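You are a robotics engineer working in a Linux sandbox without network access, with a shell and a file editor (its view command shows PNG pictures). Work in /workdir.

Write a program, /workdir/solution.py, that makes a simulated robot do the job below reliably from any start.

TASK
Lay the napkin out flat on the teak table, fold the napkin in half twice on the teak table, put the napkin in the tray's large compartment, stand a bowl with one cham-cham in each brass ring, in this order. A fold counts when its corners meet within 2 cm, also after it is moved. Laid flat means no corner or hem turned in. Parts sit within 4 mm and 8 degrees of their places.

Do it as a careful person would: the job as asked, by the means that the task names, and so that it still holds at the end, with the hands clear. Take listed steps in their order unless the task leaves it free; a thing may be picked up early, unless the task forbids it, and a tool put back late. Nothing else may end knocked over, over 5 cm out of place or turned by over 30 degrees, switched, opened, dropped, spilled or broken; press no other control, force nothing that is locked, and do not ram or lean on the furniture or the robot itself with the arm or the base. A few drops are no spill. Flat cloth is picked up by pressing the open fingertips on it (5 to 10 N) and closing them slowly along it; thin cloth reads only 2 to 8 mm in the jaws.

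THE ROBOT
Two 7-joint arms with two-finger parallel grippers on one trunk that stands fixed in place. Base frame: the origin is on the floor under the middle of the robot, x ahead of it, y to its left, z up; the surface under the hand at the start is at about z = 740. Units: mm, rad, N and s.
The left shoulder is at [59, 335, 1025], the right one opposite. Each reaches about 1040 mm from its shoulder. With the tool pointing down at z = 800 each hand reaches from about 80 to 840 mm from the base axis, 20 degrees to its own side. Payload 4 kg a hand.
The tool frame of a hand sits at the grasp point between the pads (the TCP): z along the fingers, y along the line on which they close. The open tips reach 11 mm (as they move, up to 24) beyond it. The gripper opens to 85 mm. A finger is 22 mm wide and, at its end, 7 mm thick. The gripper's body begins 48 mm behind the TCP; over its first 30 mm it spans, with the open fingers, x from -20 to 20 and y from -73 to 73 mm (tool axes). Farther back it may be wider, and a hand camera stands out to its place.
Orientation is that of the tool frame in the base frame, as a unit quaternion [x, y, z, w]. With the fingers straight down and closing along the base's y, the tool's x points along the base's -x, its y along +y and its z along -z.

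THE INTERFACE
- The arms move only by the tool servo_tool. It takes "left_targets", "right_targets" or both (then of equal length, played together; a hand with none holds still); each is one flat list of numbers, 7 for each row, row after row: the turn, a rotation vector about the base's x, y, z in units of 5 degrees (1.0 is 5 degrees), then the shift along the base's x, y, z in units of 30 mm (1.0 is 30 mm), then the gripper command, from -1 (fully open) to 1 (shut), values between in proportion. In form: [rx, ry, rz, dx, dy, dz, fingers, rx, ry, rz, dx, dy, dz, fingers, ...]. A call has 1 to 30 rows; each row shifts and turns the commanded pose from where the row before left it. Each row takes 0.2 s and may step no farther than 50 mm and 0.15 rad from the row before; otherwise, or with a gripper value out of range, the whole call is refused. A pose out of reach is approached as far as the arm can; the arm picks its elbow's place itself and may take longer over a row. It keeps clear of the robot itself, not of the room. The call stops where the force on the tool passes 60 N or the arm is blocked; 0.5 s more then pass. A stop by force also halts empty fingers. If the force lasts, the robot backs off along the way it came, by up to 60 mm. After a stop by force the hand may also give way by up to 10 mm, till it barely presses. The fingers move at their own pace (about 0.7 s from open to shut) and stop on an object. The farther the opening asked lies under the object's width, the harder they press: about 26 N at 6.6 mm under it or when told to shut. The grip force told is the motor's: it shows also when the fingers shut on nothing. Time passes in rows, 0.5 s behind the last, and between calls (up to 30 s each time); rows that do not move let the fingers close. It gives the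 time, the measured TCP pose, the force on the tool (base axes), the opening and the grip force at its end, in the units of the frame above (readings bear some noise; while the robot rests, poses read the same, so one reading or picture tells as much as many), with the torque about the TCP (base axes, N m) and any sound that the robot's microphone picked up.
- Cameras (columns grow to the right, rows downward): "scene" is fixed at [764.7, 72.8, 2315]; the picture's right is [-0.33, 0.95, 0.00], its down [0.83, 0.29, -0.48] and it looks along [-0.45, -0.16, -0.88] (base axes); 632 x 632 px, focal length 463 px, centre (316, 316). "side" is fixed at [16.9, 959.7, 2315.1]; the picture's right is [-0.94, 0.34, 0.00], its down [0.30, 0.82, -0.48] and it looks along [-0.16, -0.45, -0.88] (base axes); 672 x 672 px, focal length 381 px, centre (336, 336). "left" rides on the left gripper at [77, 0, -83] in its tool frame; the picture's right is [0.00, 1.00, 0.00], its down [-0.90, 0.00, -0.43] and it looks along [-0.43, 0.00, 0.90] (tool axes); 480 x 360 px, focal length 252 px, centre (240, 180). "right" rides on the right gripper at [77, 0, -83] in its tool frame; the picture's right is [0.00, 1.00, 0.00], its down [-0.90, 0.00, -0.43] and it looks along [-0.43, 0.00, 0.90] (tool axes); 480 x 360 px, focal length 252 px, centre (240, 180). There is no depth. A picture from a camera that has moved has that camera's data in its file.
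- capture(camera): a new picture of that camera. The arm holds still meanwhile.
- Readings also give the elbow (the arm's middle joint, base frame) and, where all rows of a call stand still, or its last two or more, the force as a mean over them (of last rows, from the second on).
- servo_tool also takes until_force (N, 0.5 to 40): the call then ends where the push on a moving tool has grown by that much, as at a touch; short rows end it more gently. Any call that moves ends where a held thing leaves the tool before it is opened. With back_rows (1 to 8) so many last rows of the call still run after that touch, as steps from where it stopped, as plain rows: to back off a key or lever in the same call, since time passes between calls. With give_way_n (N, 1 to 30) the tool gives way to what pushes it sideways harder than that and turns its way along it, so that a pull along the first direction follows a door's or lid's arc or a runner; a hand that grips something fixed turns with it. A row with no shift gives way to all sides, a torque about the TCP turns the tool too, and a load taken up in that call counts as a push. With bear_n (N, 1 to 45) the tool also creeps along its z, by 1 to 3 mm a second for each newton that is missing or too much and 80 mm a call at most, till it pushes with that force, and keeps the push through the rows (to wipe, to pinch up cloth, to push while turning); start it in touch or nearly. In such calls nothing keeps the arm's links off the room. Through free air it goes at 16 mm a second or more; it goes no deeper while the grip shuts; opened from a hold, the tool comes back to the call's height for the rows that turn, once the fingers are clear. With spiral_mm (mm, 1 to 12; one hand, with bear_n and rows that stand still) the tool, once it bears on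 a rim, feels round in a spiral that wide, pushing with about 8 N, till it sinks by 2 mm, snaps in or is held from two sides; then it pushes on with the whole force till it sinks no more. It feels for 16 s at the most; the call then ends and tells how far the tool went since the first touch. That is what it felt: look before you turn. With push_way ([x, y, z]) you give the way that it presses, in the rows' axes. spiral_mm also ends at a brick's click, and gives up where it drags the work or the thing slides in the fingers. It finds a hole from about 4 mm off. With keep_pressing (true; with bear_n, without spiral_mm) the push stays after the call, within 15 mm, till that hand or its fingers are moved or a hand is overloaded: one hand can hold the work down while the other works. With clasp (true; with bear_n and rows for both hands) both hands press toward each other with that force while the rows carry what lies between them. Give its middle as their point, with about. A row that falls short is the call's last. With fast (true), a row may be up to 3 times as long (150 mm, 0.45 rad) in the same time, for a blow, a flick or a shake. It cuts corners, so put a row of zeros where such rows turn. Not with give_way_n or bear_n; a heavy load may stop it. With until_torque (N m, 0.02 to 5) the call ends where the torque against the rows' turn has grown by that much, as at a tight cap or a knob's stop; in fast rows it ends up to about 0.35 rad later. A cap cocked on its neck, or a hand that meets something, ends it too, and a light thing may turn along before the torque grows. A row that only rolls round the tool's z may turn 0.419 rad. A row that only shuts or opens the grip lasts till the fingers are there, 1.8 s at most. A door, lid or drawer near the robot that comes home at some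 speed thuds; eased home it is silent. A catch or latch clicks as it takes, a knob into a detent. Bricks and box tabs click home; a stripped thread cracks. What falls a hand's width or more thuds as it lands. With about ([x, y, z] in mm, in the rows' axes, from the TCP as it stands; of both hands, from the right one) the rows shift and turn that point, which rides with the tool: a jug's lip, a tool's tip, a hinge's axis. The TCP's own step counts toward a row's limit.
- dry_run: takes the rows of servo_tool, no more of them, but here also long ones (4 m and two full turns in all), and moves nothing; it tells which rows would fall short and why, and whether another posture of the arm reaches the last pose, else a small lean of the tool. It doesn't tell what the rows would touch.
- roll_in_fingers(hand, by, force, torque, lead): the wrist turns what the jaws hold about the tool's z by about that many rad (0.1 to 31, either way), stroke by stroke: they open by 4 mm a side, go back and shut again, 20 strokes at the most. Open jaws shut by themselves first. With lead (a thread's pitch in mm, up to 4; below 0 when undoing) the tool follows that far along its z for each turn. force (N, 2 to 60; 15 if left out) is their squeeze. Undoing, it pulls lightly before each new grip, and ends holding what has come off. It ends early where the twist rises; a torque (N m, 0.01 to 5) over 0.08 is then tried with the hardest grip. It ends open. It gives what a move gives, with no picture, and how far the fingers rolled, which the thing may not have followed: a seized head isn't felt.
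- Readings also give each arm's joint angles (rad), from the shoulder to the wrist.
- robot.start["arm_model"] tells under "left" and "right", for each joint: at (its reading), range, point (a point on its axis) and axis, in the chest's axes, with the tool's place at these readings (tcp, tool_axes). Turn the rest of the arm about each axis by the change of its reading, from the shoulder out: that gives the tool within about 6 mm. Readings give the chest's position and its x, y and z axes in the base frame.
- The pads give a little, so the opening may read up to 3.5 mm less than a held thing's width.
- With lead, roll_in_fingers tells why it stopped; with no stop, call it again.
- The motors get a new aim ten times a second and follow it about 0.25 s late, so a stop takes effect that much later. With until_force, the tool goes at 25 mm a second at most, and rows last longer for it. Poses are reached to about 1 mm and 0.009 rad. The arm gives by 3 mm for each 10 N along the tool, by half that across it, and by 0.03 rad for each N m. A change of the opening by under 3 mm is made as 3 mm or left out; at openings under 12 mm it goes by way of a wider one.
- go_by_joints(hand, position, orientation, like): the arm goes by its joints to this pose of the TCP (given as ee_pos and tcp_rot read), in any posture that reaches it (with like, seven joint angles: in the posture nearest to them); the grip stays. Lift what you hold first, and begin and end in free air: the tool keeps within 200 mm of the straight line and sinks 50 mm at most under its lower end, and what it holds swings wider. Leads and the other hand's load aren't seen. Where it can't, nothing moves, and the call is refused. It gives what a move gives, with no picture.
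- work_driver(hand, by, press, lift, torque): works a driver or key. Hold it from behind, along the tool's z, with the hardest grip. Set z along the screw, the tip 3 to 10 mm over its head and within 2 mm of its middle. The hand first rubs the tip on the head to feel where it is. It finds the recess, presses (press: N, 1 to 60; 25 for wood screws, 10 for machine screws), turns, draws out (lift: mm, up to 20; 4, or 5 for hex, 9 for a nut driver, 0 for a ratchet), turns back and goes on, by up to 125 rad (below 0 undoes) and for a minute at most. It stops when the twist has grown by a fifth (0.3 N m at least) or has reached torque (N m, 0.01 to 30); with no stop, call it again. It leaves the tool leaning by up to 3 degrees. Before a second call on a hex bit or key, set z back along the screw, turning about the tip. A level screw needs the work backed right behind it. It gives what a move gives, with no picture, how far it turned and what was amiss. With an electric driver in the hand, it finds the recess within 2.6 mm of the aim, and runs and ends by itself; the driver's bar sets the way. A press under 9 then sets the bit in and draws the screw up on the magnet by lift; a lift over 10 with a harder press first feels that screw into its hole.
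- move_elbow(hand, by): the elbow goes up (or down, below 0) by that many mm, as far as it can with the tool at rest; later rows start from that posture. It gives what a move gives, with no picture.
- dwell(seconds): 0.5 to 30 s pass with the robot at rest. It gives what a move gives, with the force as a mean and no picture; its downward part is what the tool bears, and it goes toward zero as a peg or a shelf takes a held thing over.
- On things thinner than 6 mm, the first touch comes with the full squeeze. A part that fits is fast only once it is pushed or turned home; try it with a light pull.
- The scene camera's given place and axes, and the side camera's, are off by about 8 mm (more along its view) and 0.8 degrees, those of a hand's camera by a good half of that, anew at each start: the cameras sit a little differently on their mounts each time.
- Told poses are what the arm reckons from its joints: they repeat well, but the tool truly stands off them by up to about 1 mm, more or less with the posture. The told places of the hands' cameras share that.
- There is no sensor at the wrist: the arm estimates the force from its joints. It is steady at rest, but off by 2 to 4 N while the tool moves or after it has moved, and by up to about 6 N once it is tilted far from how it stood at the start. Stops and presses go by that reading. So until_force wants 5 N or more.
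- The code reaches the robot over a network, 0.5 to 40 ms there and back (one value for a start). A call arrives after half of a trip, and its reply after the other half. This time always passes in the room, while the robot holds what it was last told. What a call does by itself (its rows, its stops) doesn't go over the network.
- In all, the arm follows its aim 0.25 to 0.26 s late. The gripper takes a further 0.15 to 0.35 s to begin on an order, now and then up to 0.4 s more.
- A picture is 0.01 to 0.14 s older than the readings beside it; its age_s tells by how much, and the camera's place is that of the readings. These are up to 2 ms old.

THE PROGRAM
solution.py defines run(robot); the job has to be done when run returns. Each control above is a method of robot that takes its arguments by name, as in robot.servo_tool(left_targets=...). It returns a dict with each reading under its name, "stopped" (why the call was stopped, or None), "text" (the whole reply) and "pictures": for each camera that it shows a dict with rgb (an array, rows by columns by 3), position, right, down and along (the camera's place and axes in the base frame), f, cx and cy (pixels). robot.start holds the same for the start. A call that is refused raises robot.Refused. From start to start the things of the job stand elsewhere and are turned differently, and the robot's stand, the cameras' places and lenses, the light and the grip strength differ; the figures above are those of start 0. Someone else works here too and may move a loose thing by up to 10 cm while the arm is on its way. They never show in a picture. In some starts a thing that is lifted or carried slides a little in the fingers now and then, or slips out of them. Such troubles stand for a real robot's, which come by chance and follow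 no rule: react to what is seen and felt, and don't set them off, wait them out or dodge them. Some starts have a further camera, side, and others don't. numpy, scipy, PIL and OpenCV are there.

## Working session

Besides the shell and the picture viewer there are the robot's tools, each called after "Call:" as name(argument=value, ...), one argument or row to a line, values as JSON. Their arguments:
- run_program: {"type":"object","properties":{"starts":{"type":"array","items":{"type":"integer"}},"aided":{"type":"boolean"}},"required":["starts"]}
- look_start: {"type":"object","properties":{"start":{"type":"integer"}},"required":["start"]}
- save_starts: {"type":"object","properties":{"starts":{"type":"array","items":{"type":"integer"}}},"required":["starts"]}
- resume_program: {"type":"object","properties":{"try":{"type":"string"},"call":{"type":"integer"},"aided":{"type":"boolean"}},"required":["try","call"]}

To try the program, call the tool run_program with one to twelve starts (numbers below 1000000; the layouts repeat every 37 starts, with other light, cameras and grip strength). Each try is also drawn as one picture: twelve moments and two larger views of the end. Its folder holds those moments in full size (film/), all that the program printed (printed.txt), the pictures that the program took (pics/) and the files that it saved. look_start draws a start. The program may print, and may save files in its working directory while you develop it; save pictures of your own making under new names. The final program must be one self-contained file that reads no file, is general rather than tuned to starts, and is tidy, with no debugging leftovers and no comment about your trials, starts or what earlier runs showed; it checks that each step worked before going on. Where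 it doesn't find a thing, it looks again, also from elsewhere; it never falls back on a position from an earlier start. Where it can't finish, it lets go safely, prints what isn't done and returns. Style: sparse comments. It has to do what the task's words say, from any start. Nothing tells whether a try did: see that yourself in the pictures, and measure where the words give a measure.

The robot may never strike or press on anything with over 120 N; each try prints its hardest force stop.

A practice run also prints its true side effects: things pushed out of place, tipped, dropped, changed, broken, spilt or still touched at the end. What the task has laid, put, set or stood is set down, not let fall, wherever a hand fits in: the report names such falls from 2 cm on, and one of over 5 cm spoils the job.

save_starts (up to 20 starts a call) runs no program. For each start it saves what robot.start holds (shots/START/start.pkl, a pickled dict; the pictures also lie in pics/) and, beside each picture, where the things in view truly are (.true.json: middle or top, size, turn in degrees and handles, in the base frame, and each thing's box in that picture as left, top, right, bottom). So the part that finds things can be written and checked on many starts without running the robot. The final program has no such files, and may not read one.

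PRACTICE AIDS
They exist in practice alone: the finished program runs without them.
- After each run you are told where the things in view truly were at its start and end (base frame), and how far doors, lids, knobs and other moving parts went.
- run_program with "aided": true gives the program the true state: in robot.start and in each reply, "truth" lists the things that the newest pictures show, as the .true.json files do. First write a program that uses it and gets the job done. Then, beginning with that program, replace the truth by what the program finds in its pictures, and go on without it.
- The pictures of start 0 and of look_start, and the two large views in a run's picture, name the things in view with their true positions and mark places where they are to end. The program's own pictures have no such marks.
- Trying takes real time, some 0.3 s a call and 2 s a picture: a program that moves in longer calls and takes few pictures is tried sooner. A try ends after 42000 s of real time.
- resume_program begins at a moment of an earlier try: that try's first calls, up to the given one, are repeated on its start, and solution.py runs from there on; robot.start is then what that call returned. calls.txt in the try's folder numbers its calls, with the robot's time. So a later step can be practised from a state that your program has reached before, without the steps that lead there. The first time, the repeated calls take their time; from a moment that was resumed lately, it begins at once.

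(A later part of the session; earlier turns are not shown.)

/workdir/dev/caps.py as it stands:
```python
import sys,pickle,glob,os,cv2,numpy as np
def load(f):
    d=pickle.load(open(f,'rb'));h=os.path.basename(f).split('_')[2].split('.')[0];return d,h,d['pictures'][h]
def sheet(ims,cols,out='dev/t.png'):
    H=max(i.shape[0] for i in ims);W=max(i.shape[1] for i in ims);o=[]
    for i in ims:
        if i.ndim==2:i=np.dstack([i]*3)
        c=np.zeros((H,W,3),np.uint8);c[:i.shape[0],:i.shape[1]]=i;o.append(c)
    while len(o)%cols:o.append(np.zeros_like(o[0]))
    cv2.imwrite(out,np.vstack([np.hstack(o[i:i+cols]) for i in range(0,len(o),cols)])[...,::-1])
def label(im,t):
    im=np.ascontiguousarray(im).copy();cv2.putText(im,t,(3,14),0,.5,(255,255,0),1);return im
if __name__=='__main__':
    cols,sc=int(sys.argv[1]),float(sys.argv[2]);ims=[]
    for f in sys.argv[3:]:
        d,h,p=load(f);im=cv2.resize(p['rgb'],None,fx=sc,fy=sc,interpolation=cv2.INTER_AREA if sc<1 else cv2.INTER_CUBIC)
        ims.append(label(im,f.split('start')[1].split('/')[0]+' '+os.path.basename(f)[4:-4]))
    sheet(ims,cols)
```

```bash
cd /workdir; cat dev/p4.py
```

```text
# ---------------------------------------------------------------- the napkin

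def raised(poses, by, width=None, **pace):
    return dict({hand: changed(p, z=p[2] + by, width=width) for hand, p in poses.items()}, **pace)


def upright(hand, p):
    """The pose, leaning only so that both fingertips stay equally high, with their lowest edge at its height."""
    p = leaned(hand, p, way(p[3]), 2 * max(0, int(20 - norm(p[4:6]) / 2)))
    return changed(p, z=p[2] + FINGER / 2 * abs(tool_frame(p)[1].as_matrix()[2, 0]))


def first_possible(plan, options):
    for option in options[:-1]:
        with contextlib.suppress(Trouble):
            return plan(*option)
    return plan(*options[-1])


class Hold:
    """The hands that hold the napkin, moved as one."""

    def __init__(self, grips):
        self.centre = np.mean([p[:2] for p in grips.values()], 0)
        self.grips = {hand: changed(p, -self.centre) for hand, p in grips.items()}

    def but(self, wider=0.0, turn=0.0, splay=0.0):
        """The same hold, with the hands farther apart, turned, or leaning toward their own sides."""
        spin = np.array([way(turn), way(turn + 90)])
        return Hold({hand: pose((p[:2] + wider * unit(p[:2])) @ spin, 0, p[3] + turn, 0, p[4:6] @ spin - (0, SIDE[hand] * splay))
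                     for hand, p in self.grips.items()})

    def at(self, xy, height, width=0, step=30):
        leg = {'step': step}
        for hand, p in self.grips.items():
            p = changed(p, xy, CLOTH + height, width)
            p[3] = nearest(yaws(hand, p, p[3], 5), p[3])
            leg[hand] = leaned(hand, p)
            leg[hand][2] += FINGER / 2 * np.sin(np.radians(norm(leg[hand][4:6]))) + width / 2 * abs(tool_frame(leg[hand])[1].as_matrix()[2, 1])
            if height < 10:
                with contextlib.suppress(Trouble):
                    leg[hand] = upright(hand, p)
        return leg

    def laying(self, end, ahead, hanging, brush, low):
        """Legs that brush the hanging edge along the table, so that it trails, and lay the rest after it."""
        curve = ((0.85, hanging - 20), (0.62, 0.72 * hanging), (0.42, 0.54 * hanging), (0.26, 0.33 * hanging), (0.15, 0.15 * hanging))
        return [self.at(end - (0.85 * hanging + 15 + brush) * ahead, hanging + 14),
                *(self.at(end - (left * hanging + 15) * ahead, height, step=22) for left, height in curve),
                self.at(end - 15 * ahead, low, step=14), self.at(end, low, step=9)]

    def releasing(self, end, ahead, drag):
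        """Legs that set the pinches down, draw the corners out of them, and slide on until the cloth behind is smooth."""
        wide = self.but(wider=26)
        return [self.at(end, -1.5, step=7), {}, *(self.but(wider=width / 2).at(end, -1.5, width) for width in range(7, 43, 7)), {}, {},
                wide.at(end, -1.5, 42, step=4), wide.at(end + drag * ahead, -1.5, 42, step=8), {}, wide.at(end + drag * ahead, 60, 42)]


def by_corners(half, hands=HANDS):
    return Hold({hand: pose((0, half * SIDE[hand]), 0, 180 * SIDE[hand], 0) for hand in hands})


class Folder:
    """Spreads, folds and stows the napkin."""

    def __init__(self, scene, server):
        self.scene, self.arms, self.server = scene, scene.arms, server
        self.pushed, self.pulls, self.straight, self.misses, self.folded = 0.0, 0, 0, 0, False

    @property
    def front(self):
        """Where the near hem of the flat napkin is to lie."""
        return max(self.scene.table[0, 0] + 35, min(300, self.scene.table[1, 0] - 470))

    def room(self, centre, radius):
        """How wide a lane a dish leaves for the napkin beside the tray."""
        beside = self.front - 40 - radius < centre[0] < self.front + NAPKIN + 60 + radius
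        return centre[1] - radius - self.scene.tray[1, 1] if beside else np.inf

    @property
    def lane(self):
        return self.scene.tray[1, 1] + min(LANE + 25, *(self.room(*dish) for dish in self.scene.dishes())) / 2

    @property
    def middle(self):
        return np.array([self.front + NAPKIN / 2, self.lane])

    @property
    def compartment(self):
        low, high = self.scene.tray
        return np.array([high[0] - (high[1] - low[1]) / 2, (low[1] + high[1]) / 2])

    def clear_lane(self):
        """Tells whether anything had to be moved."""
        scene, moved = self.scene, False
        for index, bowl in enumerate(scene.bowls):
            if self.room(bowl, BOWL_RADIUS) < LANE - 12:
                hand = nearer_hand(bowl + (0, 200))
                spot = scene.free_spot(bowl, [hand], bowl, scene.tray[1, 1] + LANE + 15 + BOWL_RADIUS)
                self.server.move_bowl(hand, index, spot)
                moved = True
        by = min(LANE - self.room(scene.plate, PLATE_RADIUS), 40 - self.pushed)
        if by > 12:
            self.server.push_plate(by)
            self.pushed, moved = self.pushed + by, True
        return moved

    def grip(self, hand, spot, yaw, width, lean=(0, 0)):
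        """A pose with both fingertips on the cloth, clear of the dishes and the tray's walls."""
        tips = [spot + side * (width / 2 + 4) * way(yaw + 90) for side in (1, -1)]
        if not all(self.scene.free(tip, 11) for tip in tips) or not any(abs(turn - yaw) < 1 for turn in yaws(hand, spot, yaw, 360)):
            raise Trouble('the fingers have no room')
        p = pose(spot, CLOTH + self.scene.floor(spot) - TABLE, yaw, width, lean)
        if width:
            return upright(hand, p)
        p = leaned(hand, p, most=30)
        return changed(p, z=p[2] + FINGER / 2 * np.sin(np.radians(norm(p[4:6]))))

    def hover(self, grips):
        self.arms.travel({hand: leaned(hand, changed(grip, z=CLEAR)) for hand, grip in grips.items()})

    def centred(self, hand, grip):
        """The grip, shifted so that the stripe below the hand runs midway between the fingers."""
        plan = Plan([self.arms.look(hand, past_fingers=True)], CLOTH, grip, 40, 0.5)
        return changed(grip, plan.stripe(grip[:2], way(grip[3] + 90)) - grip[:2])

    def press(self, grips, force):
        """Sets the fingertips on the cloth; gives the poses at which they bear with this force."""
        arms = self.arms
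        pressed = {hand: changed(grip, z=grip[2] - 0.33 * force) for hand, grip in grips.items()}
        arms.move(raised(pressed, 28), rest=2)
        unloaded = {hand: arms.force(hand)[2] for hand in grips}
        arms.move(raised(pressed, 6, step=12), pressed, rest=2)
        for hand in grips:
            missing = force - (arms.force(hand)[2] - unloaded[hand])
            pressed[hand] = changed(pressed[hand], z=pressed[hand][2] - np.clip(0.3 * missing, -4, 2) * (abs(missing) > 2))
        return pressed

    def pinch(self, grips, still=None):
        """Presses the open fingertips on the cloth and closes them along it. Still tells on which side a tip stays put."""
        arms, pressed = self.arms, self.press(grips, PRESS)
        opening = max(grip[6] for grip in grips.values())
        legs = [{hand: changed(p, done * opening / 2 * still[hand] if still else 0, width=(1 - done) * opening)
                 for hand, p in pressed.items()} for done in np.linspace(0, 1, int(opening / 6.5) + 1)]
        arms.move(*legs, rest=2)
        for _ in range(3):
            if max(arms.width(hand) for hand in grips) > 3.2:
                arms.move(legs[-1], rest=2)
        with contextlib.suppress(Trouble):
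            arms.move(raised(legs[-1], 8, step=8), rest=1)
        self.check_hold(grips)
        arms.move(raised(legs[-1], 25, step=9))

    def check_hold(self, hands):
        if min(map(self.arms.width, hands)) < 1:
            raise Trouble('the fingers do not hold the cloth')

    def hems(self, cloth):
        """Pairs of tips for the two hands, those most like the ends of the near hem first."""
        pairs = []
        for first, second in itertools.permutations(cloth.corners, 2):
            chord, arc = first.place - second.place, (second.index - first.index) % len(cloth.outline)
            if 110 < norm(chord) < NAPKIN + 25 and chord[1] > 0.2 * norm(chord) and arc < 0.55 * len(cloth.outline):
                cost = abs(arc - NAPKIN) / 150 + 0.8 * (1 - unit(chord)[1]) + 0.001 * (first.place + second.place)[0]
                pairs.append((cost - first.likeness - second.likeness, {'left': first, 'right': second}))
        return [tips for _, tips in sorted(pairs, key=lambda pair: pair[0])]

    def corner_grip(self, hand, tip, yaw):
        """A pinch that closes along the hem from this tip toward the other hand."""
        side = heading(tip.inward) + 45 * SIDE[hand]
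        return self.grip(hand, tip.place + 14 * way(side) + FIRST_STRIPE * way(side - 90 * SIDE[hand]), yaw, PINCH)

    def corner_grips(self, tips):
        """Pinches for two tips, or None where the hands cannot make them."""
        square = heading(tips['left'].place - tips['right'].place) - 90
        askew = {hand: wrapped(heading(tip.inward) + 45 * SIDE[hand] - square) for hand, tip in tips.items()}
        for most in (40, 25):
            with contextlib.suppress(Trouble):
                grips = {hand: self.corner_grip(hand, tip, square + np.clip(askew[hand], -most, most) + 180 * SIDE[hand])
                         for hand, tip in tips.items()}
                if max(map(abs, askew.values())) < most + 20 and gap_between(*grips.values()) > 30:
                    return grips

    def pinch_corners(self, grips):
        self.hover(grips)
        self.pinch(grips, {hand: way(grip[3] + 90 * SIDE[hand]) for hand, grip in grips.items()})

    def pulling(self, tips):
        """Where shut fingers start and end that slide two tips apart, or None where the hands cannot do it."""
        scene, starts, ends = self.scene, {}, {}
        along = unit(unit(tips['left'].place - tips['right'].place) + (0, 0.5))
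        half = (NAPKIN / 2 - 12) * along
        middle = (tips['left'].place + tips['right'].place) / 2 + 12 * left_of(along)
        middle = np.array([np.clip(middle[0], scene.table[0, 0] + 40 + abs(half[0]), self.front + 220),
                           np.clip(middle[1], self.lane - 145 + half[1], self.lane + 145 - half[1])])
        with contextlib.suppress(Trouble):
            for hand, tip in tips.items():
                spots = [tip.place + depth * tip.inward for depth in (14, 24, 34, 44)]
                spot = next((spot for spot in spots if scene.free(spot, 16)), spots[0])
                turn = wrapped(heading(along) - 90 - 45 * SIDE[hand] - heading(tip.inward))
                end = middle + SIDE[hand] * half + spot - spots[0]
                yaw = nearest(yaws(hand, end, heading(tip.inward) + turn + 90, 180), 210 * SIDE[hand])
                starts[hand] = self.grip(hand, spot, nearest(yaws(hand, spot, yaw - turn, 5), yaw - turn), 0)
                ends[hand] = self.grip(hand, end, yaw, 0)
            if gap_between(*starts.values()) > 8:
                return starts, ends

    def pull_apart(self, starts, ends):
        self.hover(starts)
        pressed = self.press(starts, 6)
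        ends = {hand: changed(ends[hand], z=ends[hand][2] + pressed[hand][2] - starts[hand][2]) for hand in HANDS}
        self.arms.move(pressed, dict(ends, step=9), {}, raised(ends, 30, step=15))

    def stretch(self, half, xy, height):
        """Takes the hands apart until the cloth between them is just taut."""
        pulls = []
        while half < NAPKIN / 2 - 8:
            half += 4
            self.arms.move(by_corners(half).at(xy, height))
            self.check_hold(HANDS)
            pulls.append((self.arms.force('right')[1] - self.arms.force('left')[1]) / 2)
            tension = pulls[-1] - min(2.2, np.median(pulls[:-1] or [2.2]))
            if tension > 2.3:
                return by_corners(half + (0.6 - tension) / 1.2)
        return by_corners(half)

    def spreading(self, hold, turn, brush):
        """Legs that turn the hanging napkin and lay it out with its held hem leading."""
        ahead = way(180 + turn)
        end = self.middle + (NAPKIN / 2 - 34) * ahead
        start = end - (0.85 * HANGING + 15 + brush) * ahead
        if start[0] > self.arms.wall - 120:
            raise Trouble('the wall is too near')
        turned = [hold.but(turn=done * turn, splay=done * 14 * bool(turn)) for done in (0.33, 0.67, 1)]
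        legs = [hold.at(self.middle + (k + 1) / 3 * (start - self.middle), NAPKIN + 10, step=22) for k, hold in enumerate(turned)]
        return [*legs, {'rows': 3}, *turned[-1].laying(end, ahead, HANGING, brush, 4), *turned[-1].releasing(end, ahead, 20)]

    def scraping(self, hold, hand):
        """Legs that draw the corner below this hand out over the tray's rim, which catches it where it is turned under."""
        rim = self.scene.tray[1] - (156 + 22 * SIDE[hand], 0)
        turned = [hold.but(turn=-90 * done, splay=14 * done) for done in (0.33, 0.67, 1)]
        swing = [hold.at(self.middle + (k + 1) / 3 * (rim - (0, 115) - self.middle), NAPKIN + 10, step=22) for k, hold in enumerate(turned)]
        stroke = [turned[-1].at(rim + (0, ahead), HANGING - lower, step=20) for ahead, lower in ((-115, -14), (-40, 20), (50, 70), (200, 70))]
        return [*swing, *stroke, *(hold.at(self.middle, NAPKIN + 10, step=22) for hold in (*turned[::-1], hold))]

    def spread(self, grips, turn, tucked=None):
        """Hangs the napkin up by two tips and lays it out. Turned, it lies with a side hem toward the robot."""
        self.pinch_corners(grips)
        left, right = (self.arms.pose[hand][:2] for hand in HANDS)
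        half, self.scene.napkin = np.clip(norm(left - right) / 2 - 6, 72, 93), self.middle
        self.arms.move(by_corners(half).at((0.35 * (left + right)[0] + 0.3 * self.middle[0], self.lane), 150),
                       by_corners(half).at(self.middle, NAPKIN + 20, step=36))
        hold = self.stretch(half, self.middle, NAPKIN + 20)
        if tucked:
            with contextlib.suppress(Trouble):
                self.arms.move(*self.scraping(hold, tucked))
        ways = [(hold, side, brush) for side in (turn, -turn) for brush in (170, 130, 90, 60) if brush <= {0: 170, -90: 130, 90: 90}[side]]
        self.arms.move(*first_possible(self.spreading, ways))

    def toss(self, cloth):
        """Takes the napkin by its best tip and draws it out, so that it lies in a new way."""
        options = []
        for tip, hand in itertools.product(cloth.corners, HANDS):
            for yaw in yaws(hand, tip.place, heading(tip.inward) + 225 * SIDE[hand], 360):
                with contextlib.suppress(Trouble):
                    options.append((abs(abs(yaw) - 180) / 900 - tip.likeness, {hand: self.corner_grip(hand, tip, yaw)}))
        options = [grips for _, grips in sorted(options, key=lambda option: option[0])]
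        for hand, yaw in itertools.product(HANDS, (180, 90)):
            with contextlib.suppress(Trouble):
                options.append({hand: self.grip(hand, cloth.centre, yaw * SIDE[hand], PINCH)})
        if not options:
            raise Trouble('the napkin offers no place to pinch')
        grips = options[self.misses % len(options)]
        self.pinch_corners(grips)
        self.draw_out(*grips)

    def draw_out(self, hand):
        """Drags the napkin aslant by one tip, so that a hem from it trails toward the other hand."""
        hold, ahead = by_corners(0, [hand]), way(180 - 38 * SIDE[hand])
        end = np.array([self.front + 40, self.lane + 105 * SIDE[hand]])
        self.scene.napkin, self.folded = self.middle + (50, 0), False
        self.arms.move({OTHER[hand]: aside(OTHER[hand]), hand: leaned(hand, changed(self.arms.pose[hand], z=CLOTH + 250))})
        self.arms.move(*first_possible(hold.laying, [(end, ahead, hanging, 60, 4) for hanging in (330, 250, 170)]), *hold.releasing(end, ahead, 10))

    def let_go(self):
        """Lays down cloth that is still held up."""
        arms = self.arms
        hands = [hand for hand, p in arms.pose.items() if p[6] < 1 and arms.width(hand) > 0.6 and p[2] > CLOTH + 40]
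        if len(hands) == 1:
            self.draw_out(*hands)
        elif hands:
            self.scene.napkin = self.middle
            hold = Hold(arms.pose)
            arms.move(hold.at(self.middle + (80, 0), arms.pose['left'][2] - CLOTH), hold.at(self.middle - (100, 0), 14))

    def open_up(self, cloth):
        """Takes one step toward a flat napkin. A hem hangs straight below a true corner, and the next hang is by that hem."""
        for tips in self.hems(cloth)[:4] if self.misses < 2 and not self.folded else ():
            grips, pull = self.corner_grips(tips), self.pulling(tips)
            chord = norm(tips['left'].place - tips['right'].place)
            heaped = cloth.area < 0.5 * NAPKIN ** 2 and chord < 280
            if pull and self.pulls < (heaped if grips else 2):
                self.pulls += 1
                return self.pull_apart(*pull)
            if grips:
                clean = all(tip.clean for tip in tips.values()) or chord > 296 and min(tip.square for tip in tips.values()) > 0.65
                if clean and cloth.tucked() and self.straight < 3:
                    self.pulls, self.straight = 0, self.straight + 1
                    return self.spread(grips, 0, cloth.tucked())
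                self.pulls, self.straight = 0, self.straight + 1 if clean and self.straight < 2 else 0
                return self.spread(grips, 0 if self.straight else 90 * SIDE[max(HANDS, key=lambda hand: tips[hand].likeness)])
        self.pulls = 0
        self.toss(cloth)

    def attempt(self, step, cloth):
        """Takes a step, recovers if need be, and looks at what came of it."""
        try:
            step(cloth)
            self.misses = 0
        except Trouble as trouble:
            self.misses += 1
            recover(self, trouble)
        return self.scene.look_at_napkin()

    def lay_flat(self):
        self.scene.survey()
        cloth = self.scene.look_at_napkin(None if self.clear_lane() else self.scene.shots[-2:])
        for _ in range(12):
            off = cloth.centre - self.middle
            if cloth.lies_flat() and off[0] < 50 and abs(off[1]) < 40 and abs(cloth.skew()) < 20 and self.misses < 3:
                return cloth
            cloth = self.attempt(self.open_up, cloth)
            if self.clear_lane():
                cloth = self.scene.look_at_napkin()
        raise Trouble('the napkin does not lie flat')

    def folding(self, hold, turn, end, ahead, hanging, brush):
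        """Legs that lift the napkin by its middle, so that the halves hang together, lay them down and tip the crease over."""
        lift, hold = hold.at(hold.centre, hanging + 28, step=20), hold.but(turn=turn)
        start, *legs = hold.laying(end, ahead, hanging, brush, 13)
        return ([lift, dict(raised({hand: start[hand] for hand in hold.grips}, 14), step=20), {'rows': 4}, start, *legs],
                [dict(hold.at(end + 12 * ahead, 13, 24), rows=2), {}, {}, hold.at(end + 43 * ahead, 14, 24, step=12),
                 hold.at(end + 43 * ahead, 60, 24)])

    def fold(self, grips, moves, centre):
        self.pinch(grips)
        self.folded, self.scene.napkin = True, centre
        for legs in moves:
            self.arms.move(*legs)

    def fold_first(self, cloth):
        near_right, far_right, far_left, near_left = cloth.quadrangle()
        along = unit(far_right + far_left - near_right - near_left)
        middles = {'left': (near_left + far_left) / 2, 'right': (near_right + far_right) / 2}
        grips = {}
        for hand, side in SIDE.items():
            yaw = heading(along) + 90 * side
            grips[hand] = self.grip(hand, middles[hand] - 15 * way(yaw), yaw, PINCH)
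        self.hover(grips)
        grips = {hand: self.centred(hand, grip) for hand, grip in grips.items()}
        beside = min(abs(self.lane - shoulder[1]) for shoulder in SHOULDER.values())
        end = np.array([max(self.front + 50, 500 - 0.65 * beside), self.lane])
        self.fold(grips, self.folding(Hold(grips), -heading(along), end, way(180), HALF_HANGING, 110), end + (50, 0))

    def fold_second(self, cloth):
        """Takes the napkin's centre, where the layers are joined, and tips it so that all corners hang straight below."""
        near_right, far_right, far_left, near_left = cloth.quadrangle()
        out = left_of(unit(near_right + far_right - far_left - near_left))
        edge, end = (near_right + near_left) / 2, np.array([self.front + 100, self.scene.tray[1, 1] + 72])
        options = []
        for hand, lean in itertools.product(HANDS, (LEAN, 45, 39, 33)):
            with contextlib.suppress(Trouble):
                spot = edge + (8 + 4 * self.misses + FINGER / 2 * np.cos(np.radians(lean))) * out
                grip = self.grip(hand, spot, heading(out) + 180 * SIDE[hand], PINCH, lean * out)
                tipped = pose(spot + 60 * out, 0, grip[3], 0, grip[4:6] - 42 * out)
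                moves = self.folding(Hold({hand: tipped}), -heading(out), end, way(-90), QUARTER_HANGING, 80)
                strain = max(norm(leg[hand][4:6] - (tipped[4:6] @ out, 0)) for leg in moves[0][1:] if hand in leg)
                options.append((strain - 1.2 * grip[4:6] @ out + 0.01 * abs(norm(spot - SHOULDER[hand][:2]) - 550), hand, grip, moves))
        if not options:
            raise Trouble('the napkin is out of reach')
        _, hand, grip, moves = min(options, key=lambda option: option[0])
        self.hover({hand: grip})
        self.fold({hand: self.centred(hand, grip)}, moves, end + (0, 80))

    def stow(self, cloth):
        """Scoops up the second crease and draws the napkin over the rim into the large compartment."""
        corners = cloth.quadrangle()
        corners = np.roll(corners, -np.argmax([unit(corners[k - 3] - corners[k]) @ way(25) for k in range(4)]), 0)
        crease = unit(corners[1] - corners[0])
        spot, end = corners[:2].mean(0) - 8 * crease + 12 * left_of(crease), self.compartment + (-8, -56)
        hand = min(HANDS, key=lambda hand: max(norm(place - SHOULDER[hand][:2]) for place in (spot, end)))
        grips = {hand: self.grip(hand, spot, heading(crease) + 180 * SIDE[hand], 40) + (0, 0, 0.5, 0, *(7 * left_of(crease)), 0)}
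        self.hover(grips)
        self.pinch(grips, {hand: left_of(crease)})
        hold, self.scene.napkin = by_corners(0, [hand]), self.compartment
        self.arms.move(hold.at((end[0], self.scene.tray[1, 1]), 42, step=12), hold.at(end + (0, 40), 36, step=16), hold.at(end, 14, step=10))
        self.arms.move(dict(hold.at(end - (0, 10), 14, 24), rows=2), {}, {}, hold.at(end - (0, 24), 20, 24, step=8),
                       hold.at(end - (0, 40), 26, 24, step=8), hold.at(end - (0, 40), 70, 24))

    def stowed(self, cloth):
        return cloth.measures(NAPKIN / 2, NAPKIN / 2, 30) and abs(cloth.outline - self.compartment).max() < 106

    def fold_and_stow(self):
        cloth = self.lay_flat()
        states = (Cloth.lies_flat, lambda cloth: cloth.measures(NAPKIN / 2, NAPKIN, 21),
                  lambda cloth: cloth.measures(NAPKIN / 2, NAPKIN / 2, 22), self.stowed)
        for step, before, after in zip((self.fold_first, self.fold_second, self.stow), states, states[1:]):
            for _ in range(3):
                cloth = self.attempt(step, cloth)
                if after(cloth) or not before(cloth):
                    break
            if not after(cloth):
                raise Trouble('the napkin does not lie as it should')


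def recover(folder, trouble):
    """Sets down what the hands hold and opens them."""
    print('Trying again:', trouble)
    arms = folder.arms
    for step in (folder.server.put_back, folder.let_go):
        with contextlib.suppress(Trouble):
            step()
    for hand in HANDS:
        with contextlib.suppress(Trouble):
            p = arms.pose[hand]
            if p[6] < OPEN:
                arms.move({hand: changed(p, z=p[2] + 3, width=min(OPEN, max(p[6], arms.width(hand) + 12, 34))), 'rows': 2}, rest=2)


def run(robot):
    scene = Scene(Arms(robot))
    server = Server(scene)
    folder = Folder(scene, server)
    for job, tries, name in ((folder.fold_and_stow, TRIES, 'the napkin is not folded twice and in the tray'),
                             (server.serve, 8, 'the bowls are not in the rings with a cham-cham each')):
        for _ in range(tries):
            try:
                job()
                break
            except Trouble as trouble:
                recover(folder, trouble)
        else:
            print('Not done:', name)
    with contextlib.suppress(Trouble):
        scene.arms.travel({})
```

```bash
cd /workdir; cat dev/tail.py dev/mk.sh dev/x20.py dev/xd.py dev/x23.py; cat dev/t20.py
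```

```text
# ======== practice only
import os, pickle, time, traceback, functools
np.set_printoptions(precision=1, suppress=True, linewidth=200)
LOG = open('log.txt', 'w', buffering=1)
RUN, START = int(os.path.basename(os.getcwd()).split('_')[0]), int(os.getcwd().split('start')[-1].split('_')[0])
D = dict(n=0, depth=0, calls=0, truth={}, step='', t=0, scene=None)
def log(*a): print(' ' * D['depth'] + ' '.join(str(x) for x in a), file=LOG)
def meet(q):
    q = np.array(q); return [round(norm(q[i] - q[j])) for i, j in ((0, 1), (1, 2), (2, 3), (3, 0), (0, 2), (1, 3))]
class Proxy:
    def __init__(s, r): s.r = r; s.start = r.start; s.Refused = r.Refused
    def __getattr__(s, name):
        def call(**kw):
            D['calls'] += 1; rep = getattr(s.r, name)(**kw); D['t'] = rep.get('time', D['t'])
            if name == 'capture':
                h = kw['camera']; f = f"cap_{D['n']:03d}_{h}_{D['step']}.pkl"; D['n'] += 1
                pickle.dump(dict(D['arms'].reading, **rep, offsets=D['arms'].offsets), open(f, 'wb'))
                for t in rep.get('truth', []): D['truth'][t['name']] = [u for u in rep['truth'] if u['name'] == t['name']]
                log(f"#{D['calls']}", f)
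            else:
                hs = [h for h in HANDS if h + '_targets' in kw or kw.get('hand') == h]
                odd = [l[:200] for l in rep['text'].split('\n') if 'out of reach' in l or 'sound' in l or 'heard' in l]
                log(f"#{D['calls']}", name[:5], rep['time'], *(f"{h[0]} {np.array(rep[h + '_ee_pos'])} F{np.array(rep[h + '_ft_force'])} w{rep[h + '_grip_width']}/{rep[h + '_grip_force']}" for h in hs), rep['stopped'] or '', odd or '')
            return rep
        return call
def traced(cls, *names):
    for name in names:
        def wrap(f, name=name):
            @functools.wraps(f)
            def g(s, *a, **k):
                if name in ('spread', 'toss', 'fold_first', 'fold_second', 'stow', 'serve') and D['scene']:
                    save = dict(offsets=D['arms'].offsets, pose=D['arms'].pose, **{x: getattr(D['scene'], x) for x in ('table', 'tray', 'plate', 'bowls', 'napkin')})
                    pickle.dump(save, open(f"state_{D['calls']}_{name}.pkl", 'wb'))
                log('>', name, *[x for x in a if isinstance(x, (str, int, float, dict, np.ndarray)) and 'Corner' not in str(x)]); D['depth'] += 1; old = D['step']; D['step'] = name
                try: r = f(s, *a, **k)
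                except Trouble as e: log('TROUBLE', e); D['last'] = name + '!'; raise
                finally: D['depth'] -= 1; D['step'] = old
                T = D['truth']
                if name == 'look_at_napkin':
                    log('= cloth', r.centre, 'area %.3f' % (r.area / NAPKIN ** 2), r.whole, 'flat', r.lies_flat(), 'rect', np.sort(cv2.minAreaRect(r.outline.astype('f'))[1]), 'quad', r.quadrangle().round().astype(int).tolist(), [(k.place.round().astype(int).tolist(), round(float(k.square), 2), round(float(k.pattern), 2)) for k in r.corners])
                    if 'napkin' in T: t = T['napkin'][0]; log('= TRUE', np.array(t['own_corners']).astype(int).tolist(), t['lies_open'], t['top_z'], 'meet', meet(t['own_corners']))
                    D['looks'] = D.get('looks', 0) + 1
                    pickle.dump(dict(rgb=r.plan.rgb.astype('u1'), origin=r.plan.origin, outline=r.outline, corners=[(k.place, k.square, k.pattern) for k in r.corners], truth=T.get('napkin'), after=D.get('last', '') + D.get('tag', '')), open(f"cloth_{D['looks']:02d}.pkl", 'wb'))
                elif name == 'survey':
                    log('= table', s.table.ravel(), 'tray', s.tray.ravel(), 'plate', s.plate, 'bowls', *s.bowls, 'napkin', s.napkin)
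                    log('= TRUE', {n: [t['centre'][:2] for t in T.get(n, [])] for n in ('teal tray', 'sweets plate', 'steel katori bowl')})
                elif name == 'find_bowl': log('= bowl', s.scene.bowls[a[1]], r, 'rings', *s.rings, 'TRUE', [t['centre'] for t in T.get('steel katori bowl', [])])
                elif r is not None and name != 'lay_flat': log('=', r)
                if name in ('spread', 'pull_apart', 'toss', 'fold_first', 'fold_second', 'stow'): D['last'] = name + (' '.join(map(str, a[1:])) if name == 'spread' else '')
                return r
            return g
        setattr(cls, name, wrap(getattr(cls, name)))
traced(Scene, 'survey', 'look_at_napkin')
traced(Server, 'find_bowl', 'find_loose_sweet', 'fill', 'move_bowl', 'find_places', 'stand', 'serve', 'push_plate', 'put_back')
traced(Folder, 'centred', 'pinch', 'pull_apart', 'spread', 'toss', 'let_go', 'fold_first', 'fold_second', 'stow')
_arms, _scene = Arms.__init__, Scene.__init__
def _a(s, robot): D['arms'] = s; _arms(s, robot)
def _s(s, arms): D['scene'] = s; _scene(s, arms)
Arms.__init__, Scene.__init__ = _a, _s
_run = run
def run(robot):
    t = time.time()
    try: globals().get('trial', _run)(Proxy(robot))
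    except Exception as e: log(traceback.format_exc()); print('EXC', repr(e))
    log('real', round(time.time() - t))
#!/bin/bash
cd /workdir; cat dev/p1.py dev/p2.py dev/p3.py dev/p4.py dev/tail.py "$@" > solution.py; python3 -m py_compile solution.py && wc -l solution.py
def truth(robot, what, origin=(0, 0, 0)):
    rep = robot.r.capture(camera='scene'); D['calls'] += 1
    t = [t for t in rep.get('truth', []) if t['name'] == 'napkin']
    if t: log('RESULT', what, (np.array(t[0]['own_corners']) - origin).round().astype(int).tolist(), [D['arms'].width(h) for h in HANDS])
def trial(robot):
    global TRIES, LEAN
    TRIES, LEAN = 1, 45 + 10 * (START % 2)
    _a, _s, _m, _sp = Folder.attempt, Folder.stretch, Cloth.measures, Folder.spreading
    def attempt(s, step, cloth):
        D['acts'] = D.get('acts', 0) + 1
        if D['acts'] > 6 and step.__name__ == 'open_up': raise Trouble('enough')
        return _a(s, step, cloth)
    def stretch(s, half, xy, height):
        r = _s(s, half, xy, height); truth(robot, 'hang', (*xy, CLOTH + height)); return r
    def fold(s, grips, moves, centre):
        s.pinch(grips); s.folded, s.scene.napkin = True, centre
        if len(grips) == 1:
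            h, = grips; log('GRIP', h, grips[h]); s.arms.look(h)
            s.arms.move(*moves[0][:3]); truth(robot, 'chang', s.arms.pose[h][:3]); moves = [moves[0][3:], moves[1]]
        for legs in moves: s.arms.move(*legs)
    Folder.attempt, Folder.stretch, Folder.fold = attempt, stretch, fold
    Cloth.measures = lambda s, a, b, spare: _m(s, a, b, spare) if a != b else s.area < 0.36 * NAPKIN ** 2 and cv2.minAreaRect(s.outline.astype('f'))[1] < (215, 215)
    _run(robot)
ORDER = {622: (1, 2, 3, 0), 562: (1, 2, 3, 0), 558: (1, 2, 3, 0), 566: (1, 2, 3, 0), 564: (2, 3, 0, 1), 557: (3, 0, 1, 2), 580: (0, 1, 2, 3), 567: (2, 3, 0, 1)}
def corners(robot):
    rep = robot.r.capture(camera='scene'); D['calls'] += 1
    return np.array([t for t in rep['truth'] if t['name'] == 'napkin'][0]['own_corners'], float)[list(ORDER.get(START, (1, 2, 3, 0)))]
def tell(robot, what, C, before=None):
    K = corners(robot); m = K[1:3, :2].mean(0); u = unit(m - C)
    s = f"{what}: max {max(meet(K))} rad {((K[:, :2] - m) @ u).round()} tan {((K[:, :2] - m) @ left_of(u)).round()} z {(K[:, 2] - 740).round()} K {m.round()}"
    if before is not None: s += f" moved tan {((K - before)[:, :2] @ left_of(u)).round()} rad {((K - before)[:, :2] @ u).round()}"
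    log('RESULT', s); print(s)
    return K
def centre_of(cloth, K):
    m = K[1:3, :2].mean(0); far = cloth.outline[np.argmax(np.linalg.norm(cloth.outline - m, axis=1))]
    return far
def dress(f, robot, C, K, inset=40, force=4, width=0, gain=1.0, toward=0):
    arms = f.arms; tip, goal = K[0, :2], K[1:3, :2].mean(0)
    u = unit(tip - C); turn = gain * wrapped(heading(goal - C) - heading(u))
    spot = tip - inset * u + toward * np.sign(turn) * left_of(u)
    hand = min(HANDS, key=lambda hand: abs(norm(spot - SHOULDER[hand][:2]) - 480))
    yaw = nearest(yaws(hand, spot, heading(u) + (0 if width else 90), 180), 180 * SIDE[hand])
    g = changed(f.grip(hand, spot, yaw, width), z=None); g[2] += 3
    f.hover({hand: g}); arms.look(hand)
    p = f.press({hand: g}, force)[hand]; log('press z', p[2] - TABLE)
    spin = np.array([way(turn), way(turn + 90)])
    q = pose(C + (p[:2] - C) @ spin, p[2], p[3] + turn, p[6], p[4:6])
    arms.move({hand: p}, {hand: q, 'step': 4}, rest=1)
    K1 = tell(robot, f'  slid {turn:.1f} deg', C, K)
    arms.move({hand: changed(q, z=q[2] + 12), 'step': 6}, {hand: changed(q, z=q[2] + 40)})
    return tell(robot, f'dressed i{inset} F{force} w{width}', C, K)
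def settle(f, cloth, robot, by=70, lift=36):
    arms = f.arms
    corners = cloth.quadrangle()
    corners = np.roll(corners, -np.argmax([unit(corners[k - 3] - corners[k]) @ way(25) for k in range(4)]), 0)
    crease = unit(corners[1] - corners[0])
    spot = corners[:2].mean(0) - 8 * crease + 12 * left_of(crease)
    end = np.array([spot[0] + 20, max(f.scene.tray[1, 1] + 55, spot[1] - by)])
    hand = min(HANDS, key=lambda hand: max(norm(place - SHOULDER[hand][:2]) for place in (spot, end)))
    grips = {hand: f.grip(hand, spot, heading(crease) + 180 * SIDE[hand], 40) + (0, 0, 0.5, 0, *(7 * left_of(crease)), 0)}
    f.hover(grips)
    f.pinch(grips, {hand: left_of(crease)})
    tell(robot, '  scooped', corners[0])
    hold = by_corners(0, [hand]); f.scene.napkin = end + (0, 70)
    arms.move(hold.at(end + (0, 30), lift, step=12), hold.at(end, 14, step=10))
    tell(robot, '  dragged', end - (70, 0))
    arms.move(dict(hold.at(end - (0, 10), 14, 24), rows=2), {}, {}, hold.at(end - (0, 24), 20, 24, step=8), hold.at(end - (0, 30), 26, 24, step=8), hold.at(end - (0, 30), 70, 24))
def report(robot, what, v, before=None):
    K = corners(robot); m = K[1:3, :2].mean(0); u = -left_of(v)
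    s = f"{what}: max {max(meet(K))} v {((K[:, :2] - m) @ v).round()} u {((K[:, :2] - m) @ u).round()} z {(K[:, 2] - 740).round()}"
    if before is not None: s += f" moved v {((K - before)[:, :2] @ v).round()} u {((K - before)[:, :2] @ u).round()}"
    log('RESULT', s); print(s.replace('. ', ' ').replace('.]', ']'))
    return K
def frame(cloth, toward=25):
    c = cloth.quadrangle()
    c = np.roll(c, -np.argmax([unit(c[k - 3] - c[k]) @ way(toward) for k in range(4)]), 0)
    u = unit(c[1] - c[0] + c[2] - c[3])
    return c, u, left_of(u)
def finger(f, hand, spot, yaw, lean=(0, 0)):
    return f.grip(hand, spot, nearest(yaws(hand, spot, yaw, 180), yaw), 0, lean)
def trial(robot):
    scene, f = resumed(robot); arms = f.arms
    cloth = scene.look_at_napkin(); c, u, v = frame(cloth)
    K = report(robot, 'start', v)
    a = finger(f, 'right', c[1] - 60 * u + 14 * v, -90 - 45, 12 * v); a[2] += 3
    b = finger(f, 'left', c[1] - 28 * u + 50 * v, 135, -15 * v)
    f.hover({'right': a})
    p = f.press({'right': a}, 6)['right']; print('press z', round(p[2] - TABLE, 1), arms.force('right'))
    q = changed(p, -45 * v)
    arms.move({'right': p}, {'right': q, 'step': 8}, rest=1)
    K = report(robot, 'dragged', v, K)
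    start = changed(b, z=TABLE + 40); start[:2] = c[1] - 45 * v - 28 * u + 100 * v
    print('gap', gap_between(q, start), np.sin(np.radians(15)) * 11)
    arms.move(*arms.route(arms.pose, {'left': changed(start, 60 * v, z=CLEAR)}), {'left': start}, rest=2)
    for height in (5, 4, 3, 2):
        low = changed(start, z=TABLE + height + b[2] - CLOTH)
        arms.move({'left': start}, rest=1); F0 = arms.force('left')[2]
        arms.move({'left': low, 'step': 10}, rest=2); F = arms.force('left')[2] - F0
        arms.move({'left': changed(low, 30 * v), 'step': 6}, {'left': changed(start, 32 * v)})
        K = report(robot, f'wiped {height} F{F:.1f}', v, K)
    arms.move({'right': changed(q, z=TABLE + 40)})
    K = report(robot, 'free', v, K)
    D['last'] = 'wiped'
    cloth = scene.look_at_napkin()
    f.stow(cloth); cloth = scene.look_at_napkin(); c, u, v = frame(cloth, 0)
    K = report(robot, 'stow', v)
    b = finger(f, 'right', c[1] - 40 * u + 100 * v, -180)
    f.hover({'right': b})
    for height in (5, 4, 3):
        low = changed(b, z=TRAY_FLOOR + height); start = changed(b, z=TABLE + 40)
        arms.move({'right': start}, rest=1); F0 = arms.force('right')[2]
        arms.move({'right': low, 'step': 10}, rest=2); F = arms.force('right')[2] - F0
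        arms.move({'right': changed(low, 16 * v), 'step': 6}, {'right': changed(start, 17 * v)})
        K = report(robot, f'wiped {height} F{F:.1f}', v, K)
    D['last'] = 'wiped'
    cloth = scene.look_at_napkin()
import glob,pickle,numpy as np,sys
np.set_printoptions(precision=0,suppress=True,linewidth=220)
for r in sorted(sum((glob.glob('runs/%s*'%g) for g in sys.argv[1:]),[])):
    L=[pickle.load(open(f,'rb')) for f in sorted(glob.glob(r+'/cloth_*.pkl'))]
    for i,(a,b) in enumerate(zip(L,L[1:])):
        if (b['after'].startswith('fold_second') or b['after'].startswith('fold2')) and a['truth'] and b['truth']:
            S=np.array(a['truth'][0]['own_corners'],float);c=S.mean(0)
            left=[k for k in range(4) if S[k,1]>c[1]];right=[k for k in range(4) if S[k,1]<=c[1]]
            if len(left)!=2: continue
            # far half is on top of the strip
            F=[x for x in L[:i+1] if x['truth'] and x['truth'][0]['lies_open']>0.85]
            if F: K=np.array(F[-1]['truth'][0]['own_corners']);top=lambda p:max(p,key=lambda k:K[k,0])
            else: top=lambda p:min(p)
            A=top(left);B=[k for k in left if k!=A][0];Dd=top(right);C=[k for k in right if k!=Dd][0]
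            o=[A,B,C,Dd]
            def show(x):
                Q=np.array(x['truth'][0]['own_corners'],float)[o];m=Q[[1,2]].mean(0)
                return f"v{(Q-m)[:,1]} w{(Q-m)[:,0]} max {max(np.linalg.norm(p-q) for p in Q for q in Q):.0f}"
            print(r[5:].replace('_start','/'),o,'strip A-B',(S[A]-S[B])[1::-1],'D-C',(S[Dd]-S[C])[1::-1]*(-1,1),'|',show(b),'|',*(show(x) for x in L[i+2:i+3] if x['after'].startswith('stow') and x['truth']),b['after'][5:])
```

```bash
cd /workdir
python3 dev/t20.py 065 066 067 068; cat dev/f2.py dev/emb.py dev/sum.py; ls runs | tail -30; nproc; free -g
```

```text
065/593 [3, 0, 1, 2] strip A-B [-14.  -1.] D-C [2. 4.] | v[ -7.   6.  -6. -24.] w[13. -2.  2. 16.] max 35 | v[-26.   4.  -4. -20.] w[1. 0. 0. 5.] max 31 second
065/596 [1, 2, 3, 0] strip A-B [-10.  11.] D-C [11.  4.] | v[ 2.  2. -2. -2.] w[ 7. -5.  5. 15.] max 20 | v[-2.  4. -4. -8.] w[ 2. -3.  3.  8.] max 16 second
065/598 [1, 2, 3, 0] strip A-B [-13.   4.] D-C [5. 3.] | v[-6.  4. -4. -8.] w[23.  3. -3.  8.] max 26 | v[-14.   0.  -0.  -8.] w[ 6.  4. -4.  0.] max 17 second
065/601 [2, 3, 0, 1] strip A-B [5. 5.] D-C [-11.   3.] | v[-22.  -6.   6. -52.] w[ 66.  18. -18.  12.] max 89 | v[-122.  -16.   16.  -10.] w[115.  12. -12.  18.] max 188 second
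065/605 [1, 2, 3, 0] strip A-B [-10.   4.] D-C [4. 6.] | v[-4.  4. -4. -8.] w[16.  4. -4.  4.] max 19 | v[-9. -1.  1. -6.] w[ 5.  5. -5. -3.] max 15 second
065/609 [3, 0, 1, 2] strip A-B [-6.  3.] D-C [-6. -2.] | v[  2.   6.  -6. -48.] w[ 0. -6.  6. 16.] max 58 | v[ -2.   4.  -4. -12.] w[-2. -2.  2. -4.] max 16 second
065/612 [2, 3, 0, 1] strip A-B [-3. -1.] D-C [-9.  2.] | v[-16.   1.  -1. -22.] w[ 5.  5. -5. 12.] max 27 | v[-22.  -3.   3. -13.] w[  2.   4.  -4. -10.] max 27 second
065/614 [2, 3, 0, 1] strip A-B [3. 2.] D-C [-9.  1.] | v[  2.   2.  -2. -18.] w[10.  1. -1. 10.] max 22 | v[-6.  0.  0. -5.] w[ 8.  2. -2. -9.] max 17 second
065/615 [1, 2, 3, 0] strip A-B [-10.   1.] D-C [5. 5.] | v[-6.  4. -4. -9.] w[12.  0. -0.  4.] max 15 | v[-34.   2.  -2. -16.] w[16.  2. -2.  0.] max 39 second
065/618 [3, 0, 1, 2] strip A-B [-9.  9.] D-C [-1.  0.] | v[ -4.   4.  -4. -28.] w[ 9. -5.  5. 19.] max 39 | v[-22.   1.  -1.  -7.] w[ 4. -1.  1. -3.] max 24 second
065/622 [1, 2, 3, 0] strip A-B [-10.   1.] D-C [5. 6.] | v[-2.  8. -8. -4.] w[24.  8. -8.  8.] max 32 | v[-26.  -2.   2.  -8.] w[10.  8. -8. -0.] max 33 second
066/622 [1, 2, 3, 0] strip A-B [-10.   5.] D-C [2. 5.] | v[-0.  4. -4. -6.] w[22.  2. -2. 16.] max 24 | v[-10.   0.  -0. -10.] w[ 8.  4. -4.  4.] max 15 second
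import sys,glob,pickle,cv2,numpy as np
sys.path.insert(0,'/workdir/dev')
from caps import sheet,label
# f2.py cols size what runs... : crops round the napkin after the step named what (regex)
import re
cols,size,what=int(sys.argv[1]),int(sys.argv[2]),sys.argv[3];ims=[]
for r in sorted(sum([glob.glob(a) for a in sys.argv[4:]],[])):
    for f in sorted(glob.glob(r+'/cloth_*.pkl')):
        d=pickle.load(open(f,'rb'))
        if not re.search(what,d['after']): continue
        im=d['rgb'].astype('f');im=np.ascontiguousarray((255*np.clip(im/np.percentile(im,99),0,1)**.9).astype('u1'))
        lo,hi=d['outline'].min(0),d['outline'].max(0);c=(lo+hi)/2-d['origin'];h=max(135,(hi-lo).max()/2+12);k=size/(2*h)
        im=cv2.warpAffine(im,np.array([[k,0,size/2-k*c[1]],[0,k,size/2-k*c[0]]]),(size,size),flags=cv2.INTER_CUBIC)
        px=lambda p:tuple(int(round(v)) for v in ((np.array(p[:2])-d['origin']-c)*k+size/2)[::-1])
        m=''
        if d['truth']:
            q=np.array(d['truth'][0]['own_corners'])
            for i,p in enumerate(q): cv2.circle(im,px(p),3,[(255,0,0),(0,200,0),(0,0,255),(255,0,255)][i],-1)
            m=' %d'%max(np.linalg.norm(a-b) for a in q for b in q)
        ims.append(label(im,f.split('/')[1].replace('_start','/')+' '+d['after'][-12:]+m))
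sheet(ims,cols)
# usage: emb.py state.pkl... -> dev/states.py  (states as literals, keyed by (start, call))
import sys,pickle,base64,re
out={}
for f in sys.argv[1:]:
    s=int(f.split('start')[1].split('/')[0]);out[s]=base64.b64encode(open(f,'rb').read()).decode()
open('/workdir/dev/states.py','w').write('STATES = '+repr(out)+'''
def resumed(robot):
    import base64
    d = pickle.loads(base64.b64decode(STATES[START]))
    arms = Arms.__new__(Arms); arms.robot, arms.reading, arms.offsets, arms.pose = robot, dict(robot.start), d['offsets'], d['pose']; D['arms'] = arms; arms.drift, arms.wall = {}, d['table'][1, 0] + 5
    scene = Scene(arms)
    for k in ('table', 'tray', 'plate', 'bowls', 'napkin'): setattr(scene, k, d[k])
    return scene, Folder(scene, Server(scene))
def side_pose(hand, at, direction, distance=300, lean=60):
    d = way(direction); p = pose((0, 0), 0, nearest([direction + 180 + k * 360 for k in (-1, 0, 1)], 180 * SIDE[hand]), OPEN, lean * d)
    tcp, turn = tool_frame(p)
    p[:3] = at - turn.apply(CAMERA_AT + distance * np.array([-0.174, 0, 0.985])) - tcp
    return p
''')
import sys,glob,re
for r in sorted(sum([glob.glob(a) for a in sys.argv[1:]],[])):
    L=open(r+'/log.txt').read().split('\n');o=[];act='';c=''
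    for l in L:
        m=re.match(r' ?> (pull_apart|spread|toss|fold_first|fold_second|stow|scrape|unfold)\b.*?(-?\d*)$',l)
        if m and not l.startswith('  '): act=m[1].replace('fold_','')[:6]+(m[2] if m[1]=='spread' else '')
        if 'TROUBLE' in l and not act.endswith('!'): act+='!'
        m=re.search(r'= cloth .*area ([\d.]+) \w+ flat (\w+) rect \[ *([\d.]+) +([\d.]+)',l)
        if m: c=m
        m=re.search(r'= TRUE \[\[.*\]\] ([\d.]+) ([\d.]+) meet (.*)',l)
        if m:
            q=eval(m[3]);s=f'{act} {m[1]}'
            if act[:5]=='first': s+=f' {sorted(q)[:2]} r{float(c[3]):.0f}x{float(c[4]):.0f} a{c[1]}'
            elif act[:4] in('seco','stow'): s+=f' max{max(q)} r{float(c[3]):.0f}x{float(c[4]):.0f}'
            elif c[2]=='True': s+='F'
            if act: o.append(s)
    print(r[5:],' | '.join(o).replace(', ',','),[l for l in L if l.startswith('real') or 'Error' in l])
058_start561
058_start562
058_start564
058_start566
058_start567
058_start580
058_start582
058_start584
058_start585
059_start562
060_start562
061_start562
062_start562
063_start562
064_start562
065_start593
065_start596
065_start598
065_start601
065_start605
065_start609
065_start612
065_start614
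065_start615
065_start618
065_start622
065_start626
066_start622
067_start622
068_start622
2
               total        used        free      shared  buff/cache   available
Mem:               3           0           3           0           0           3
Swap:              0           0           0
```

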